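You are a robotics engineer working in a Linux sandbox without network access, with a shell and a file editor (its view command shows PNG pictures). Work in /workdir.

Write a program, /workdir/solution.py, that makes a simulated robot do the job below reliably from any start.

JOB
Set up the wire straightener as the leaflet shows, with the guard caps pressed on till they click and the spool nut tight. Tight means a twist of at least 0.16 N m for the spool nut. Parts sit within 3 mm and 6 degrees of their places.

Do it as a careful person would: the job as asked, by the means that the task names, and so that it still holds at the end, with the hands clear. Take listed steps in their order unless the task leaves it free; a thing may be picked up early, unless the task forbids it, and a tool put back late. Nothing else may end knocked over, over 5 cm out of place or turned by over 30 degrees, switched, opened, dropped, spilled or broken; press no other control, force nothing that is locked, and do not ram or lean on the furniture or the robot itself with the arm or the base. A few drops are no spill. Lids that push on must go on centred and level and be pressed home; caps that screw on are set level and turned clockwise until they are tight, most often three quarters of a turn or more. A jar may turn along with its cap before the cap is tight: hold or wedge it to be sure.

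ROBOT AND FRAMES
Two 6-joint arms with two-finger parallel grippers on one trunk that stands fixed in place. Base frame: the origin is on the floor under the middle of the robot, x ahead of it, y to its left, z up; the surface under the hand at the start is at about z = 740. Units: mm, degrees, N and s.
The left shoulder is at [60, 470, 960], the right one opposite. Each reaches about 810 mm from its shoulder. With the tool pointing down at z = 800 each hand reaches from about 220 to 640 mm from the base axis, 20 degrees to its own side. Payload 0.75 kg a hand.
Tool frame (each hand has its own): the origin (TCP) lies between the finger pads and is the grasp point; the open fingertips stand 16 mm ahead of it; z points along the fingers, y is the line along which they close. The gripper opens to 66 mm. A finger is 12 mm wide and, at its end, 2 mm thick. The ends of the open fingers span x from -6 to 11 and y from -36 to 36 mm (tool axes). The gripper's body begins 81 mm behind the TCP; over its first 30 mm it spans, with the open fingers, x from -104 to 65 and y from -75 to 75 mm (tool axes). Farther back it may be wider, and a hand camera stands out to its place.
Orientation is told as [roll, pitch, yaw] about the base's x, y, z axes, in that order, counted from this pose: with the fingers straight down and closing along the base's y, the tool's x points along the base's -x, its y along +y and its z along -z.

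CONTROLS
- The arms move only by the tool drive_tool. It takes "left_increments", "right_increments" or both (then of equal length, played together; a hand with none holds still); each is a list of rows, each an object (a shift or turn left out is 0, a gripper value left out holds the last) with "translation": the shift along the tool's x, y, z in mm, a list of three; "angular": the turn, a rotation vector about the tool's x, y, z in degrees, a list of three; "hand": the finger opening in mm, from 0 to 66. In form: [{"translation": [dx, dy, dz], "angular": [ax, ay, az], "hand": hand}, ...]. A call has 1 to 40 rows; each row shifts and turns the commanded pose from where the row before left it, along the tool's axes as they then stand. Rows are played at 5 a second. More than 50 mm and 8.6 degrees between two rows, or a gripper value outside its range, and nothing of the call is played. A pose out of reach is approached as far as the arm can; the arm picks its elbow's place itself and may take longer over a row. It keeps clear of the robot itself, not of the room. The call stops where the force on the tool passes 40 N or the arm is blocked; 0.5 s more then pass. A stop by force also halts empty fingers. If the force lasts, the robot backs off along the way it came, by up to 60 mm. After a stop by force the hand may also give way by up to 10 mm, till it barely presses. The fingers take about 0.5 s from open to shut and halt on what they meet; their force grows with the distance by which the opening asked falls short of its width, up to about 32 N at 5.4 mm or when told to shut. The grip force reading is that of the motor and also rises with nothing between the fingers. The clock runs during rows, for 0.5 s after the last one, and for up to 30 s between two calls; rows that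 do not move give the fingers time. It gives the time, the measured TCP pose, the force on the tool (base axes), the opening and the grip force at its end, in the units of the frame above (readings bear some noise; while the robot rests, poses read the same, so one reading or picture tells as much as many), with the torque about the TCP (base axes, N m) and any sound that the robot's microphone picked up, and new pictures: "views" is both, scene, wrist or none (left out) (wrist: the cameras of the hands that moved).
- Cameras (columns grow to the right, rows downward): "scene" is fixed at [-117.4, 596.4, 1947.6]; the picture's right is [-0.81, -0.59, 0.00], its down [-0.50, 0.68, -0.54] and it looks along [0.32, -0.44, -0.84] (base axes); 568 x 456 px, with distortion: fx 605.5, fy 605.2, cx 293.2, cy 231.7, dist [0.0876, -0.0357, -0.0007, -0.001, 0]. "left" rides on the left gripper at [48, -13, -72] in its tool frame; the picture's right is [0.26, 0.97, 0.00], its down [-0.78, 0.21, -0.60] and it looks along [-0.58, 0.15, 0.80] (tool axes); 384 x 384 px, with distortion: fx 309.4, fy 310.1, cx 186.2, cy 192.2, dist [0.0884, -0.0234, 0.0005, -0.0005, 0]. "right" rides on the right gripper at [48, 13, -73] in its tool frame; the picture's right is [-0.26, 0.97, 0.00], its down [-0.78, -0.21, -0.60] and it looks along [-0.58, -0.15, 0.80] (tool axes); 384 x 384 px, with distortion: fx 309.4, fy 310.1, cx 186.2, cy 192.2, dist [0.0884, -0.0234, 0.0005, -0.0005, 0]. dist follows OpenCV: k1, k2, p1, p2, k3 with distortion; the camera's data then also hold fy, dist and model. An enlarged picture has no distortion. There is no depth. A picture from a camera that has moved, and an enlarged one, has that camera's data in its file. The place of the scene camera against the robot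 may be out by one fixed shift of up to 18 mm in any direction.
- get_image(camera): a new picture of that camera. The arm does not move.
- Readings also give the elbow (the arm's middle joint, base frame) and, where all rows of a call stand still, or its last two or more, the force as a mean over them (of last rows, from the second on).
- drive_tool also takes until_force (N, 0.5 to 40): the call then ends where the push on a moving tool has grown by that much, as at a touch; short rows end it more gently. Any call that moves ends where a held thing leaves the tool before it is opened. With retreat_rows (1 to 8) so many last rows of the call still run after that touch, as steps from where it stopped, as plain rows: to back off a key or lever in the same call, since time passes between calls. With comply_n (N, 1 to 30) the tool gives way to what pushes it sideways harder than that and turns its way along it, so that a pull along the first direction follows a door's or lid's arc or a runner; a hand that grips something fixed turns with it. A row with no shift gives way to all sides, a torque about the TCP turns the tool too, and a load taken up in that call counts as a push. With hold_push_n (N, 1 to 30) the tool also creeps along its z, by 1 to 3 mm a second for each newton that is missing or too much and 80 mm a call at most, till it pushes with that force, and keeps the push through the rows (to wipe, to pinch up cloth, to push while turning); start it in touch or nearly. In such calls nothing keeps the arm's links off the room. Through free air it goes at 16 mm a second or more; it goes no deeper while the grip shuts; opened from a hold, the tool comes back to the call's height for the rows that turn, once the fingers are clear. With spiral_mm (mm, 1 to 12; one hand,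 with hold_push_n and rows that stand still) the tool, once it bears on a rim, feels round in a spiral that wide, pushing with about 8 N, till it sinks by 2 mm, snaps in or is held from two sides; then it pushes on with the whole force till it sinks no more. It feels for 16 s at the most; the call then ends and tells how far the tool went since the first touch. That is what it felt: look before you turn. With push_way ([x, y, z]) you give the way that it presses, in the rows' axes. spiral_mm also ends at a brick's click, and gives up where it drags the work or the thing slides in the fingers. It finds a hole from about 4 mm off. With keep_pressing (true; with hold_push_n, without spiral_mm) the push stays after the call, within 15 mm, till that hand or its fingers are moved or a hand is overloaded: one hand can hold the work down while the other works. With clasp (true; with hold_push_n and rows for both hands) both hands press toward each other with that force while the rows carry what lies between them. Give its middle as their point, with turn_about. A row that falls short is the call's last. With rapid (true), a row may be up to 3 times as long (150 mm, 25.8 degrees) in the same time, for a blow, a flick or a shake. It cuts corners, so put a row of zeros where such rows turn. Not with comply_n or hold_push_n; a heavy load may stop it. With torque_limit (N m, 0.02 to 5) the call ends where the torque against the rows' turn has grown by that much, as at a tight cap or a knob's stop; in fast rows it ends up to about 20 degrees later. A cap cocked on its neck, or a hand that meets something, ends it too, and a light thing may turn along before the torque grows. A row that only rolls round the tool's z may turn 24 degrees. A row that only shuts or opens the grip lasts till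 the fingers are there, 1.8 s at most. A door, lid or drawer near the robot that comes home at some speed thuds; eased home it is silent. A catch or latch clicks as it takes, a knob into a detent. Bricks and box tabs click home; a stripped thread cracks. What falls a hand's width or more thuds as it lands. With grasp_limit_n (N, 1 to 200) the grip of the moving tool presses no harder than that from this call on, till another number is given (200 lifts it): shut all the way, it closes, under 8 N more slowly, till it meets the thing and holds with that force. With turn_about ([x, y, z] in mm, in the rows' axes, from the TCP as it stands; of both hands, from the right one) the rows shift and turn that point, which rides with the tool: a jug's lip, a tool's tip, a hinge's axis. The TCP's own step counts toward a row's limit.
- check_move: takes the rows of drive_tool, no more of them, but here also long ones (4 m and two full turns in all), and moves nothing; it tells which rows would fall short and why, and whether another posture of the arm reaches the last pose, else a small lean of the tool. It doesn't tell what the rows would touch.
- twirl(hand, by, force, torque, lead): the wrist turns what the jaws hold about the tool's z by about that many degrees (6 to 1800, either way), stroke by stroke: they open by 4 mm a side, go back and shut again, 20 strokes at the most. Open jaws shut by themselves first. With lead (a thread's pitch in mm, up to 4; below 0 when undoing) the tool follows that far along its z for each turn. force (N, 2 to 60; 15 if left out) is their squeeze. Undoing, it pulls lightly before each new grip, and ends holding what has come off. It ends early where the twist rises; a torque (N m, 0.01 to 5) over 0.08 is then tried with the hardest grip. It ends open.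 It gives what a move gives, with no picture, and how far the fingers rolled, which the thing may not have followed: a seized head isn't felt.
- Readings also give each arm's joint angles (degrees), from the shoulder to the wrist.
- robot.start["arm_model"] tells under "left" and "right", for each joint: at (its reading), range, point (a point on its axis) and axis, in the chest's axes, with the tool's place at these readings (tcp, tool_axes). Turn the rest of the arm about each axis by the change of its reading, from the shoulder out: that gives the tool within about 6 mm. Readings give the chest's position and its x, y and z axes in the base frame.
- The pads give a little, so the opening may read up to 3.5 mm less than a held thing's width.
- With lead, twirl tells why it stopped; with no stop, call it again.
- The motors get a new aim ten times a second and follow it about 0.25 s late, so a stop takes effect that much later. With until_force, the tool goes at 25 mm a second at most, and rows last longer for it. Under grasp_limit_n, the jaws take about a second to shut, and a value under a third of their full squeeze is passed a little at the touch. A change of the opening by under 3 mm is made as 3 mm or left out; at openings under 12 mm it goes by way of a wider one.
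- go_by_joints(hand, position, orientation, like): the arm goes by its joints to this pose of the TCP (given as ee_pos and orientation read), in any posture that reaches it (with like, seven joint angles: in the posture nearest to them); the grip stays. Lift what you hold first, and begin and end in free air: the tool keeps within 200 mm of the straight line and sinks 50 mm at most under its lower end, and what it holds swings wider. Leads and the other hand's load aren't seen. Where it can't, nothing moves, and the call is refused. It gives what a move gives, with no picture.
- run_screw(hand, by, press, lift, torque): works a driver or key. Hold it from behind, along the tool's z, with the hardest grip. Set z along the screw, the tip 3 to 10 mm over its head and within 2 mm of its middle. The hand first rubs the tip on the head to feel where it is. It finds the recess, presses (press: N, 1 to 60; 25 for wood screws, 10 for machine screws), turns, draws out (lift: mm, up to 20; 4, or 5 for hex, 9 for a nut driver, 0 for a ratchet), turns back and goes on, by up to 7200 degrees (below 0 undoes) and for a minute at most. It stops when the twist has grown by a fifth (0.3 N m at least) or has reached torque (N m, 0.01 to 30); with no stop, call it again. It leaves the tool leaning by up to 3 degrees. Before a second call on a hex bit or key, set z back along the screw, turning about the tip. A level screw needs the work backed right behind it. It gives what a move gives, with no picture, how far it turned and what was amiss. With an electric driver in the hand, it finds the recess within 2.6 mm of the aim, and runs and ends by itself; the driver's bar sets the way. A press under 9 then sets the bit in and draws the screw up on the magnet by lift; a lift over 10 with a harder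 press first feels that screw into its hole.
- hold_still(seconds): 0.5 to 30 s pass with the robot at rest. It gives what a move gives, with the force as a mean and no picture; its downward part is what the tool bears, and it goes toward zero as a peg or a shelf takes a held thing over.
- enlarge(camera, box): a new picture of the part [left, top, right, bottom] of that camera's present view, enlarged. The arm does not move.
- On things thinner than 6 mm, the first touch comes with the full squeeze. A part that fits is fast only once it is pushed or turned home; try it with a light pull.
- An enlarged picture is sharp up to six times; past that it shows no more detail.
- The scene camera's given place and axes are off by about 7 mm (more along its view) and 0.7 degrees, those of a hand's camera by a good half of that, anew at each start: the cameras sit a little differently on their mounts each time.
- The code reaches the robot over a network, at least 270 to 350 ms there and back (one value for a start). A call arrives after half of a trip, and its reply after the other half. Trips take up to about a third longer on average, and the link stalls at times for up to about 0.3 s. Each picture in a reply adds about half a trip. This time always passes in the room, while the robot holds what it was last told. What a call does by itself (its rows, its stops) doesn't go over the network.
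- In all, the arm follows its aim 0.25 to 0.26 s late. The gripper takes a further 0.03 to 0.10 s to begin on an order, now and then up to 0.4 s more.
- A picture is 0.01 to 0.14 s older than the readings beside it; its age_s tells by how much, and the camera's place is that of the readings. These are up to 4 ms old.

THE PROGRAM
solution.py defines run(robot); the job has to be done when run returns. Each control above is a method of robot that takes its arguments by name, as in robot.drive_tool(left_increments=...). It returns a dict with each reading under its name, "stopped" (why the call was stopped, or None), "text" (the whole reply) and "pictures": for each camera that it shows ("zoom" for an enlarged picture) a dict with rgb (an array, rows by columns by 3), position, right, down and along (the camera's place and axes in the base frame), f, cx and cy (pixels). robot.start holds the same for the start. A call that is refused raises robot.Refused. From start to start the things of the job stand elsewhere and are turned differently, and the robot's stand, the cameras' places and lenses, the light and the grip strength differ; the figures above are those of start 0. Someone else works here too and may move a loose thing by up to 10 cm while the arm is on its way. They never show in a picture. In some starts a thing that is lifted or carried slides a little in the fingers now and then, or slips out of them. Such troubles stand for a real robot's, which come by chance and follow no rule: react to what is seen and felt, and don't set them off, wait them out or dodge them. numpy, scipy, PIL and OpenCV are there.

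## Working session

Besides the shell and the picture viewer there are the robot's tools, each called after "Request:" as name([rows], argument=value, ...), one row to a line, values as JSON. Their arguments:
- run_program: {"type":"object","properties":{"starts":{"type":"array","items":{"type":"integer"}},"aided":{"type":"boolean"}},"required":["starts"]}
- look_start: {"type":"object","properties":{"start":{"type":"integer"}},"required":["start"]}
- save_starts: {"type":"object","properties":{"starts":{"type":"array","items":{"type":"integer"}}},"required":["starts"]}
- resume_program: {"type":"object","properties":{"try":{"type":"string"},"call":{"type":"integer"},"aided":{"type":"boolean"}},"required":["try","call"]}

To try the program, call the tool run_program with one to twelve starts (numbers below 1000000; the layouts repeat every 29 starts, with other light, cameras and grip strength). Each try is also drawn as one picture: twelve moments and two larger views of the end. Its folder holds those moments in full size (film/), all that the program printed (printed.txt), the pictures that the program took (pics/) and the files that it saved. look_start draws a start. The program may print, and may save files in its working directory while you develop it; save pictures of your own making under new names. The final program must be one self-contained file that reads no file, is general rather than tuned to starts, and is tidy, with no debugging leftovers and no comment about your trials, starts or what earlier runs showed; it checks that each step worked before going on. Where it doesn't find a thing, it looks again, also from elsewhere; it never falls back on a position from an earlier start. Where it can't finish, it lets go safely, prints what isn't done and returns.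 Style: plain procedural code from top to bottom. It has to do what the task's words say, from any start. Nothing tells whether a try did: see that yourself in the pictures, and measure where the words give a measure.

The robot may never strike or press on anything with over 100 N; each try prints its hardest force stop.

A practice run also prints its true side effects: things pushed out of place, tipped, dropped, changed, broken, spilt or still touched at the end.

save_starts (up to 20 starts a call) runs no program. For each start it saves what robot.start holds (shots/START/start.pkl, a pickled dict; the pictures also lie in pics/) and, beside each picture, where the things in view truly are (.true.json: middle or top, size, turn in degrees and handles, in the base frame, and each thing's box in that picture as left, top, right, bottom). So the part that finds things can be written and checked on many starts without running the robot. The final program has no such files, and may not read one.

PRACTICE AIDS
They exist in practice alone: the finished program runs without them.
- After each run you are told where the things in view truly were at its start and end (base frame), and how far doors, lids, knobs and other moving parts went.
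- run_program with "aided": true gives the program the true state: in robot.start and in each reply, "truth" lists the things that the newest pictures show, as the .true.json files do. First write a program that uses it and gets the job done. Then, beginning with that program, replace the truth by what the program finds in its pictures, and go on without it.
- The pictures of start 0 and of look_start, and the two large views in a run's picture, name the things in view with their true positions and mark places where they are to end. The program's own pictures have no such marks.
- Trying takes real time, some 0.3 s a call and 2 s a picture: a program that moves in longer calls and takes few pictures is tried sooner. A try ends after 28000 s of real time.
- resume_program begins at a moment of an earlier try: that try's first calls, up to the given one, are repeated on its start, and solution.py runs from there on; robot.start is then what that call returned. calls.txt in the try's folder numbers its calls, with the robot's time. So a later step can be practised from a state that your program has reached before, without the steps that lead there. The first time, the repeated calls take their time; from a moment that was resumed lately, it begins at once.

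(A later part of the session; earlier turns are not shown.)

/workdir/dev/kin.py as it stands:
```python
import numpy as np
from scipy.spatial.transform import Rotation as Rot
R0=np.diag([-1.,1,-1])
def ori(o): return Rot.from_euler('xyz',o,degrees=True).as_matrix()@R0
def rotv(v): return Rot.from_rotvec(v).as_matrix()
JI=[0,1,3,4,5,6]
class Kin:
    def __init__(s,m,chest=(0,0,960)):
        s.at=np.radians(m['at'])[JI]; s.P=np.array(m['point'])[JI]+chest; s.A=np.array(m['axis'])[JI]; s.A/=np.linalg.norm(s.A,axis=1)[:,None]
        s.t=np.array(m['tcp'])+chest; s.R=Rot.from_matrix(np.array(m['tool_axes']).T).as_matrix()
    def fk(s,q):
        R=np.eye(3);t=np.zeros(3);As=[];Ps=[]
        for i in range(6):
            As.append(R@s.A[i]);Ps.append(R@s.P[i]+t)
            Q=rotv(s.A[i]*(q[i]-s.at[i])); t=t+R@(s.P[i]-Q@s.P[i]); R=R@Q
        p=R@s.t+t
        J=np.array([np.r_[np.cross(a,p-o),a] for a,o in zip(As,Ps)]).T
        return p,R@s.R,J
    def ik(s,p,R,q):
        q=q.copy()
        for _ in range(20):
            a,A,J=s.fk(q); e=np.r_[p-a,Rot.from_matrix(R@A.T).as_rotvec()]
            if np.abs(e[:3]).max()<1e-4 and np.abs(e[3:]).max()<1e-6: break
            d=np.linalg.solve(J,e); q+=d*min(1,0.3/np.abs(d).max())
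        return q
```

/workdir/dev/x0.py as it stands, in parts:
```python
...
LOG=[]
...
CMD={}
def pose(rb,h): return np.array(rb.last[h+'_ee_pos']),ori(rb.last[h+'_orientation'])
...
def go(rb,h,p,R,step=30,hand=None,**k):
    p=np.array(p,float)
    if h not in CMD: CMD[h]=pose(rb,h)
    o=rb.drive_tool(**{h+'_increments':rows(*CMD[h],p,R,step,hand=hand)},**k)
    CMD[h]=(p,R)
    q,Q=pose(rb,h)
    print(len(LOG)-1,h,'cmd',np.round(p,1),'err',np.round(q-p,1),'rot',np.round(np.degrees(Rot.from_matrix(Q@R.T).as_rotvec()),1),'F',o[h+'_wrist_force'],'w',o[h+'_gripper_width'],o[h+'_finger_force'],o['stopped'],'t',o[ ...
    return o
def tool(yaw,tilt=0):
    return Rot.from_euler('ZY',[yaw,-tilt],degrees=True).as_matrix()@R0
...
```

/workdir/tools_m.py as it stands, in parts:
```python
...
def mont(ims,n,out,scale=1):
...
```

```bash
cd /workdir; head -24 runs/006_start28/printed.txt | cut -c1-200; python3 -c "
import sys;sys.path.insert(0,'dev')
from kin import *;from tools_m import *
np.set_printoptions(precision=2,suppress=True,linewidth=200)
L=pickle.load(open('runs/006_start28/log.pkl','rb'))
ims=[o['pictures']['zoom']['rgb'] for n,k,o in L if n=='enlarge']
ims=[np.clip((i/255.)**0.55*255,0,255).astype(np.uint8) for i in ims]
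mont(ims,4,'tmp/a.png',0.85)
print([(i,[(x['centre'],x['yaw'],x['tilt']) for x in o['truth'] if 'base' in x['name']]) for i,(n,k,o) in enumerate(L) if k.get('views')])
K=Kin(L[0][2]['arm_model']['right'])
E=[]
for i,(n,k,o) in enumerate(L):
    if 'qcmd' in k:
        q=K.ik(np.array(o['right_ee_pos']),ori(o['right_orientation']),k['qcmd'])
        E.append(np.r_[np.degrees(q),np.degrees(k['qcmd'])])
E=np.array(E).reshape(6,23,12)
for j in range(6):
    print(j,'cmd',E[j,:,6+j]-E[j,0,6+j]);print('  err',E[j,:,j]-E[j,:,6+j]); print('  others',(E[j,[0,6,12,22],:6]-E[j,[0,6,12,22],6:]).ravel())
"
```

```text
1 left cmd [330. 330. 900.] err [ 0.5 -2.5 -1.7] rot [-0.1  0.4 -0.3] F [9.1, -5.1, -1.7] w 66.0 0.1 None t 2.5
4 left cmd [330. 330. 900.] err [-0.8 -2.2 -1.7] rot [-0.2  0.4  0.4] F [7.2, -3.6, -2.0] w 21.6 0.0 None t 7.0
7 left cmd [330. 330. 900.] err [-0.6 -0.8 -1.7] rot [-0.3  0.5  0.1] F [5.4, -2.7, -2.0] w 21.6 0.0 None t 10.8
10 left cmd [330. 330. 900.] err [-0.7 -0.9 -1.6] rot [-0.5  0.4  0.4] F [6.9, -4.5, -2.1] w 21.6 0.1 None t 15.3
13 left cmd [446.  64. 900.] err [0.8 0.5 3.1] rot [-0.2  0.1 -0.2] F [-14.5, 16.0, -2.7] w 49.7 0.1 None t 19.6
14 left cmd [446.  64. 840.] err [ 1.6 -1.7  7.1] rot [-0.4 -0.1  0.2] F [2.0, -1.5, 4.3] w 49.7 0.0 None t 20.9
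15 left cmd [446.  64. 805.] err [ 2.2 -2.4  6.4] rot [-0.4 -0.1  0.2] F [1.0, -1.7, 3.7] w 49.7 0.1 None t 22.8
16 left cmd [446.  64. 805.] err [ 0.  -3.2  4.4] rot [-0.1 -0.1  0. ] F [6.0, -5.1, 7.5] w 9.6 32.7 None t 25.0
17 left cmd [436.  84. 805.] err [  1.  -17.3   4.2] rot [-2.1 -1.2 -0.8] F [22.5, -27.6, 0.2] w 9.6 32.8 None t 27.2
18 left cmd [426. 104. 805.] err [ 0.1  0.1 -9.7] rot [0.3 1.2 0.4] F [5.0, -5.5, -0.5] w 0.0 20.9 stopped in row 5 (left hand): the held thing left the tool; the commanded pose is now the measured on
19 left cmd [416. 124. 805.] err [ -2.2   0.3 -17.7] rot [1.1 2.  0.4] F [12.0, -12.5, -5.3] w 0.0 20.7 None t 31.9
20 left cmd [406. 144. 805.] err [ -2.1  -0.3 -16.4] rot [1.1 1.9 0.4] F [11.7, -10.6, -5.1] w 0.0 20.4 None t 34.1
21 left cmd [406. 144. 817.] err [ -2.4   0.5 -18.2] rot [1.  1.8 0.3] F [3.6, -2.7, -6.6] w 0.0 20.7 None t 35.9
22 left cmd [406. 144. 829.] err [ -3.    1.6 -19.5] rot [1.2 2.1 0.4] F [0.8, -2.2, -8.0] w 0.0 21.0 None t 37.7
23 left cmd [406. 144. 841.] err [ -3.3   1.7 -19.1] rot [1.2 2.1 0.4] F [2.1, -1.3, -8.2] w 0.0 20.7 None t 39.5
24 left cmd [406. 144. 805.] err [ 1.8 -2.4 -1.9] rot [-0.   0.7  0.4] F [0.4, -0.7, 3.7] w 0.0 21.2 None t 42.3
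25 left cmd [406. 144. 805.] err [ 1.9 -2.4 -2.8] rot [0.  0.7 0.3] F [2.1, -1.8, 2.4] w 0.0 21.1 None t 43.7
26 left cmd [406. 144. 805.] err [ 1.3 -1.7 -3.9] rot [0.1 0.8 0.2] F [-3.7, 3.7, 2.3] w 0.0 20.2 None t 45.5
27 left cmd [406. 144. 805.] err [ 1.6 -2.3 -4.7] rot [-0.1  0.7  0.3] F [0.5, 0.2, 3.1] w 0.0 20.1 None t 47.3
28 left cmd [406. 144. 805.] err [ 1.7 -1.9 -5. ] rot [0.1 0.6 0.3] F [-0.5, 0.0, 2.6] w 50.2 0.1 None t 49.1
29 left cmd [406. 144. 950.] err [  0.6  -0.4 -19.4] rot [1.1 1.9 0.2] F [1.3, -1.9, -6.0] w 50.2 0.1 None t 50.9
30 right cmd [ 400. -100.  900.] err [-0.3  2.   5.6] rot [ 0.4 -0.3 -0.2] F [0.6, 2.6, 4.4] w 66.0 0.0 None t 53.5
31 right cmd [390.2 -91.2 900. ] err [1.7 0.4 4. ] rot [ 0.5 -0.2 -0.2] F [1.2, 1.6, 3.4] w 66.0 0.0 None t 54.5
32 right cmd [391.8 -92.7 900. ] err [-0.   1.8  3.7] rot [ 0.4 -0.2  0.2] F [-0.1, 0.7, 3.6] w 66.0 0.0 None t 55.6
[(14, [([437.0, -64.0, 779.0], -94.0, 0)]), (15, [([437.0, -64.0, 779.0], -94.0, 0)]), (16, [([437.0, -64.0, 779.0], -94.0, 0)]), (17, [([433.0, -60.0, 779.0], -93.0, 0)]), (18, [([429.0, -53.0, 779.0], -91.0, 0)]), (19, [([429.0, -53.0, 779.0], -91.0, 0)]), (20, [([429.0, -53.0, 779.0], -91.0, 0)]), (21, [([429.0, -53.0, 779.0], -91.0, 0)]), (22, [([429.0, -53.0, 779.0], -91.0, 0)]), (23, [([429.0, -53.0, 779.0], -91.0, 0)]), (25, [([429.0, -53.0, 779.0], -91.0, 0)]), (26, [([429.0, -53.0, 779.0], -91.0, 0)]), (27, [([429.0, -53.0, 779.0], -91.0, 0)]), (29, [([429.0, -53.0, 779.0], -91.0, 0)])]
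0 cmd [ 0.   -0.25 -0.5  -0.75 -1.   -1.25 -1.5  -1.75 -2.   -2.25 -2.5  -2.75 -3.   -2.75 -2.5  -2.25 -2.   -1.75 -1.5  -1.25 -1.   -0.75 -0.5 ]
  err [-0.15  0.07  0.2   0.18  0.2   0.15  0.03 -0.04  0.04  0.04 -0.01  0.1   0.04 -0.25 -0.02 -0.16 -0.18 -0.18 -0.12 -0.27 -0.21 -0.17 -0.08]
  others [-0.15 -0.32 -0.22  0.11  0.01  0.05  0.03 -0.2  -0.07  0.08  0.06 -0.03  0.04 -0.15 -0.    0.2  -0.07 -0.09 -0.08 -0.04 -0.19  0.11  0.43  0.14]
1 cmd [ 0.   -0.25 -0.5  -0.75 -1.   -1.25 -1.5  -1.75 -2.   -2.25 -2.5  -2.75 -3.   -2.75 -2.5  -2.25 -2.   -1.75 -1.5  -1.25 -1.   -0.75 -0.5 ]
  err [-0.36 -0.09  0.17  0.41  0.63  0.87  1.11  1.33  1.23  1.09  1.29  1.05  1.16  0.88  0.61  0.35  0.09 -0.12 -0.38 -0.52 -0.52 -0.54 -0.41]
  others [-0.11 -0.36 -0.23  0.14  0.18 -0.25 -0.09  1.11 -0.16  0.15  0.25 -0.24 -0.05  1.16 -0.15 -0.05  0.1  -0.04  0.02 -0.41 -0.04 -0.22  0.5   0.27]
2 cmd [ 0.   -0.25 -0.5  -0.75 -1.   -1.25 -1.5  -1.75 -2.   -2.25 -2.5  -2.75 -3.   -2.75 -2.5  -2.25 -2.   -1.75 -1.5  -1.25 -1.   -0.75 -0.5 ]
  err [-0.32  0.11 -0.01  0.18  0.29  0.22  0.29  0.08  0.    0.31  0.15 -0.04  0.24 -0.12 -0.4  -0.29 -0.59 -0.43 -0.44 -0.5  -0.5  -0.52 -0.52]
  others [-0.01 -0.33 -0.32 -0.19  0.1   0.26  0.03 -0.25  0.29 -0.13  0.49  0.25  0.02 -0.15  0.24 -0.08  0.33  0.24  0.04 -0.08 -0.52 -0.07  0.23  0.03]
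3 cmd [ 0.   -0.25 -0.5  -0.75 -1.   -1.25 -1.5  -1.75 -2.   -2.25 -2.5  -2.75 -3.   -2.75 -2.5  -2.25 -2.   -1.75 -1.5  -1.25 -1.   -0.75 -0.5 ]
  err [-0.28 -0.01  0.17  0.04  0.3   0.29  0.47  0.34  0.25  0.39  0.38  0.04  0.17 -0.05 -0.33 -0.28  0.24 -0.01 -0.26  0.04 -0.21 -0.38  0.01]
  others [ 0.02 -0.07 -0.47 -0.28  0.19  0.1  -0.02 -0.09 -0.33  0.47  0.28 -0.25  0.01 -0.06 -0.26  0.17  0.31  0.1  -0.01  0.01 -0.22  0.01  0.4   0.02]
4 cmd [ 0.   -0.25 -0.5  -0.75 -1.   -1.25 -1.5  -1.75 -2.   -2.25 -2.5  -2.75 -3.   -2.75 -2.5  -2.25 -2.   -1.75 -1.5  -1.25 -1.   -0.75 -0.5 ]
  err [-0.22  0.01  0.36  0.45  0.13  0.28  0.53  0.26  0.51  0.39  0.68  0.5   0.66  0.44  0.2  -0.06 -0.17  0.31  0.05  0.3   0.07  0.04 -0.13]
  others [ 0.02 -0.01 -0.17  0.06 -0.22  0.03  0.03 -0.01 -0.1  -0.21  0.53  0.2  -0.    0.02 -0.21 -0.    0.66  0.02 -0.05  0.04 -0.16  0.32 -0.13 -0.39]
5 cmd [ 0.   -0.25 -0.5  -0.75 -1.   -1.25 -1.5  -1.75 -2.   -2.25 -2.5  -2.75 -3.   -2.75 -2.5  -2.25 -2.   -1.75 -1.5  -1.25 -1.   -0.75 -0.5 ]
  err [-0.04  0.2   0.22  0.32  0.33  0.22  0.47  0.47  0.35  0.23  0.09  0.34  0.2  -0.05  0.28  0.03 -0.15 -0.38 -0.64  0.12 -0.01 -0.19 -0.57]
  others [-0.02  0.03 -0.16 -0.11 -0.07 -0.04 -0.01  0.04 -0.1  -0.08 -0.03  0.47 -0.02  0.06 -0.11 -0.07  0.17  0.2  -0.05  0.06 -0.04  0.1   0.16 -0.57]
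```

View /workdir/tmp/a.png

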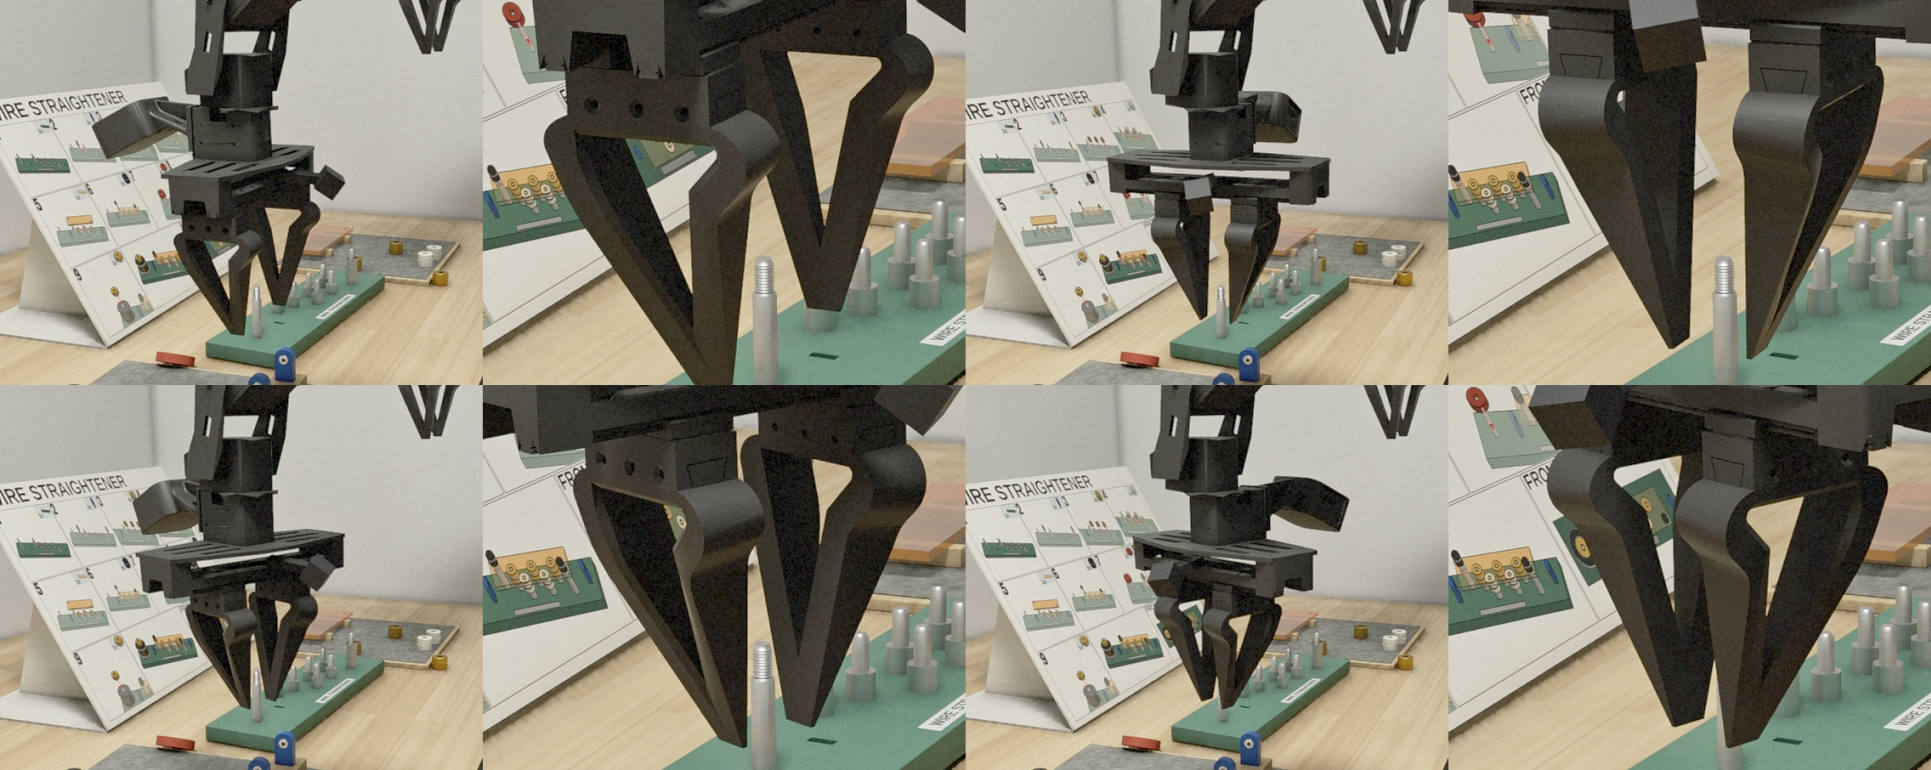

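```bash
cd /workdir; cat dev/kin.py dev/x0.py > solution.py; cat >> solution.py <<'E'
SH={'left':np.array([60,470,960.]),'right':np.array([60,-470,960.])}
def radial(h,p,tilt=0,dy=0):
    d=np.array(p,float)-SH[h]; yaw=np.degrees(np.arctan2(d[1],d[0]))+dy
    while tilt<50 and np.linalg.norm(d-200*tool(yaw,tilt)[:,2])>575: tilt+=2
    return tool(yaw,tilt)
def zoom(rb,h,P,half):
    p,R=pose(rb,h); c=CAM[h]; d=c['R'].T@(R.T@(np.array(P)-p)-c['t'])
    u=186.2+309.4*d[0]/d[2]; v=192.2+310.1*d[1]/d[2]; r=min(192,half*309.4/d[2])
    u=np.clip(u,r,384-r); v=np.clip(v,r,384-r)
    return rb.enlarge(camera=h,box=[int(u-r),int(v-r),int(u+r),int(v+r)])
CAM={}
def main(rb):
    TR={}
    def upd():
        for x in rb.last.get('truth',[]): TR[(x['name'],tuple(np.round(np.array(x['centre'])/1)))]=x
    upd()
    for h in SH:
        c=rb.start['pictures'][h]; p,R=pose(rb,h)
        CAM[h]={'R':R.T@np.array([c['right'],c['down'],c['along']]).T,'t':R.T@(c['position']-p)}
    for h,s in (('left',1),('right',-1)):
        for x,y in [(300,200),(300,420),(440,420),(440,200),(570,220),(570,420)]:
            go(rb,h,[x,s*y,980],tool(0),step=45); rb.enlarge(camera=h,box=[0,0,384,384]); LOG[-1][1]['tag']='survey'; upd()
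        go(rb,h,[330,s*620,980],tool(0),step=45)
    rb.get_image(camera='scene'); upd()
    b=[x for x in TR.values() if 'base' in x['name']][0]; bc=np.array(b['centre'])
    rng=np.random.default_rng(int(bc[0]))
    for h,s in (('left',1),('right',-1)):
        for k in range(7):
            d=bc-SH[h]; d[2]=0; d/=np.linalg.norm(d)
            P=bc*[1,1,0]-d*rng.uniform(0,60)+[rng.uniform(-30,30),rng.uniform(-30,30),rng.uniform(865,920)]
            t=rng.uniform(0,25); R=radial(h,P,t,rng.uniform(-70,70) if np.linalg.norm((P-SH[h])[:2])<560 else rng.uniform(-25,25))
            while np.linalg.norm(P-200*R[:,2]-SH[h])>580: P=P-d*10
            go(rb,h,P,R,step=45); rb.enlarge(camera=h,box=[0,0,384,384]); LOG[-1][1]['tag']='base'
        for x in list(TR.values()):
            if 'base' in x['name'] or 'board' in x['name'] or 'leaf' in x['name'] or x['centre'][1]*s<0: continue
            c=np.array(x['centre']); R=radial(h,c+[0,0,70],rng.uniform(0,20),rng.uniform(-20,20))
            go(rb,h,c-R[:,2]*50+[0,0,25 if 'guide' not in x['name'] else 35],R,step=45)
            zoom(rb,h,c,max(x['size'])/2+30); LOG[-1][1]['tag']=x
        go(rb,h,[330,s*420,900],tool(0),step=45)
        for w in (40,14):
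            go(rb,h,*CMD[h],hand=w); rb.enlarge(camera=h,box=[30,60,330,360]); LOG[-1][1]['tag']='finger'
        go(rb,h,[330,s*620,980],tool(0),step=45,hand=66)
    LOG.append(('truth',{},list(TR.values())))
E
```

```text
(no output)
```

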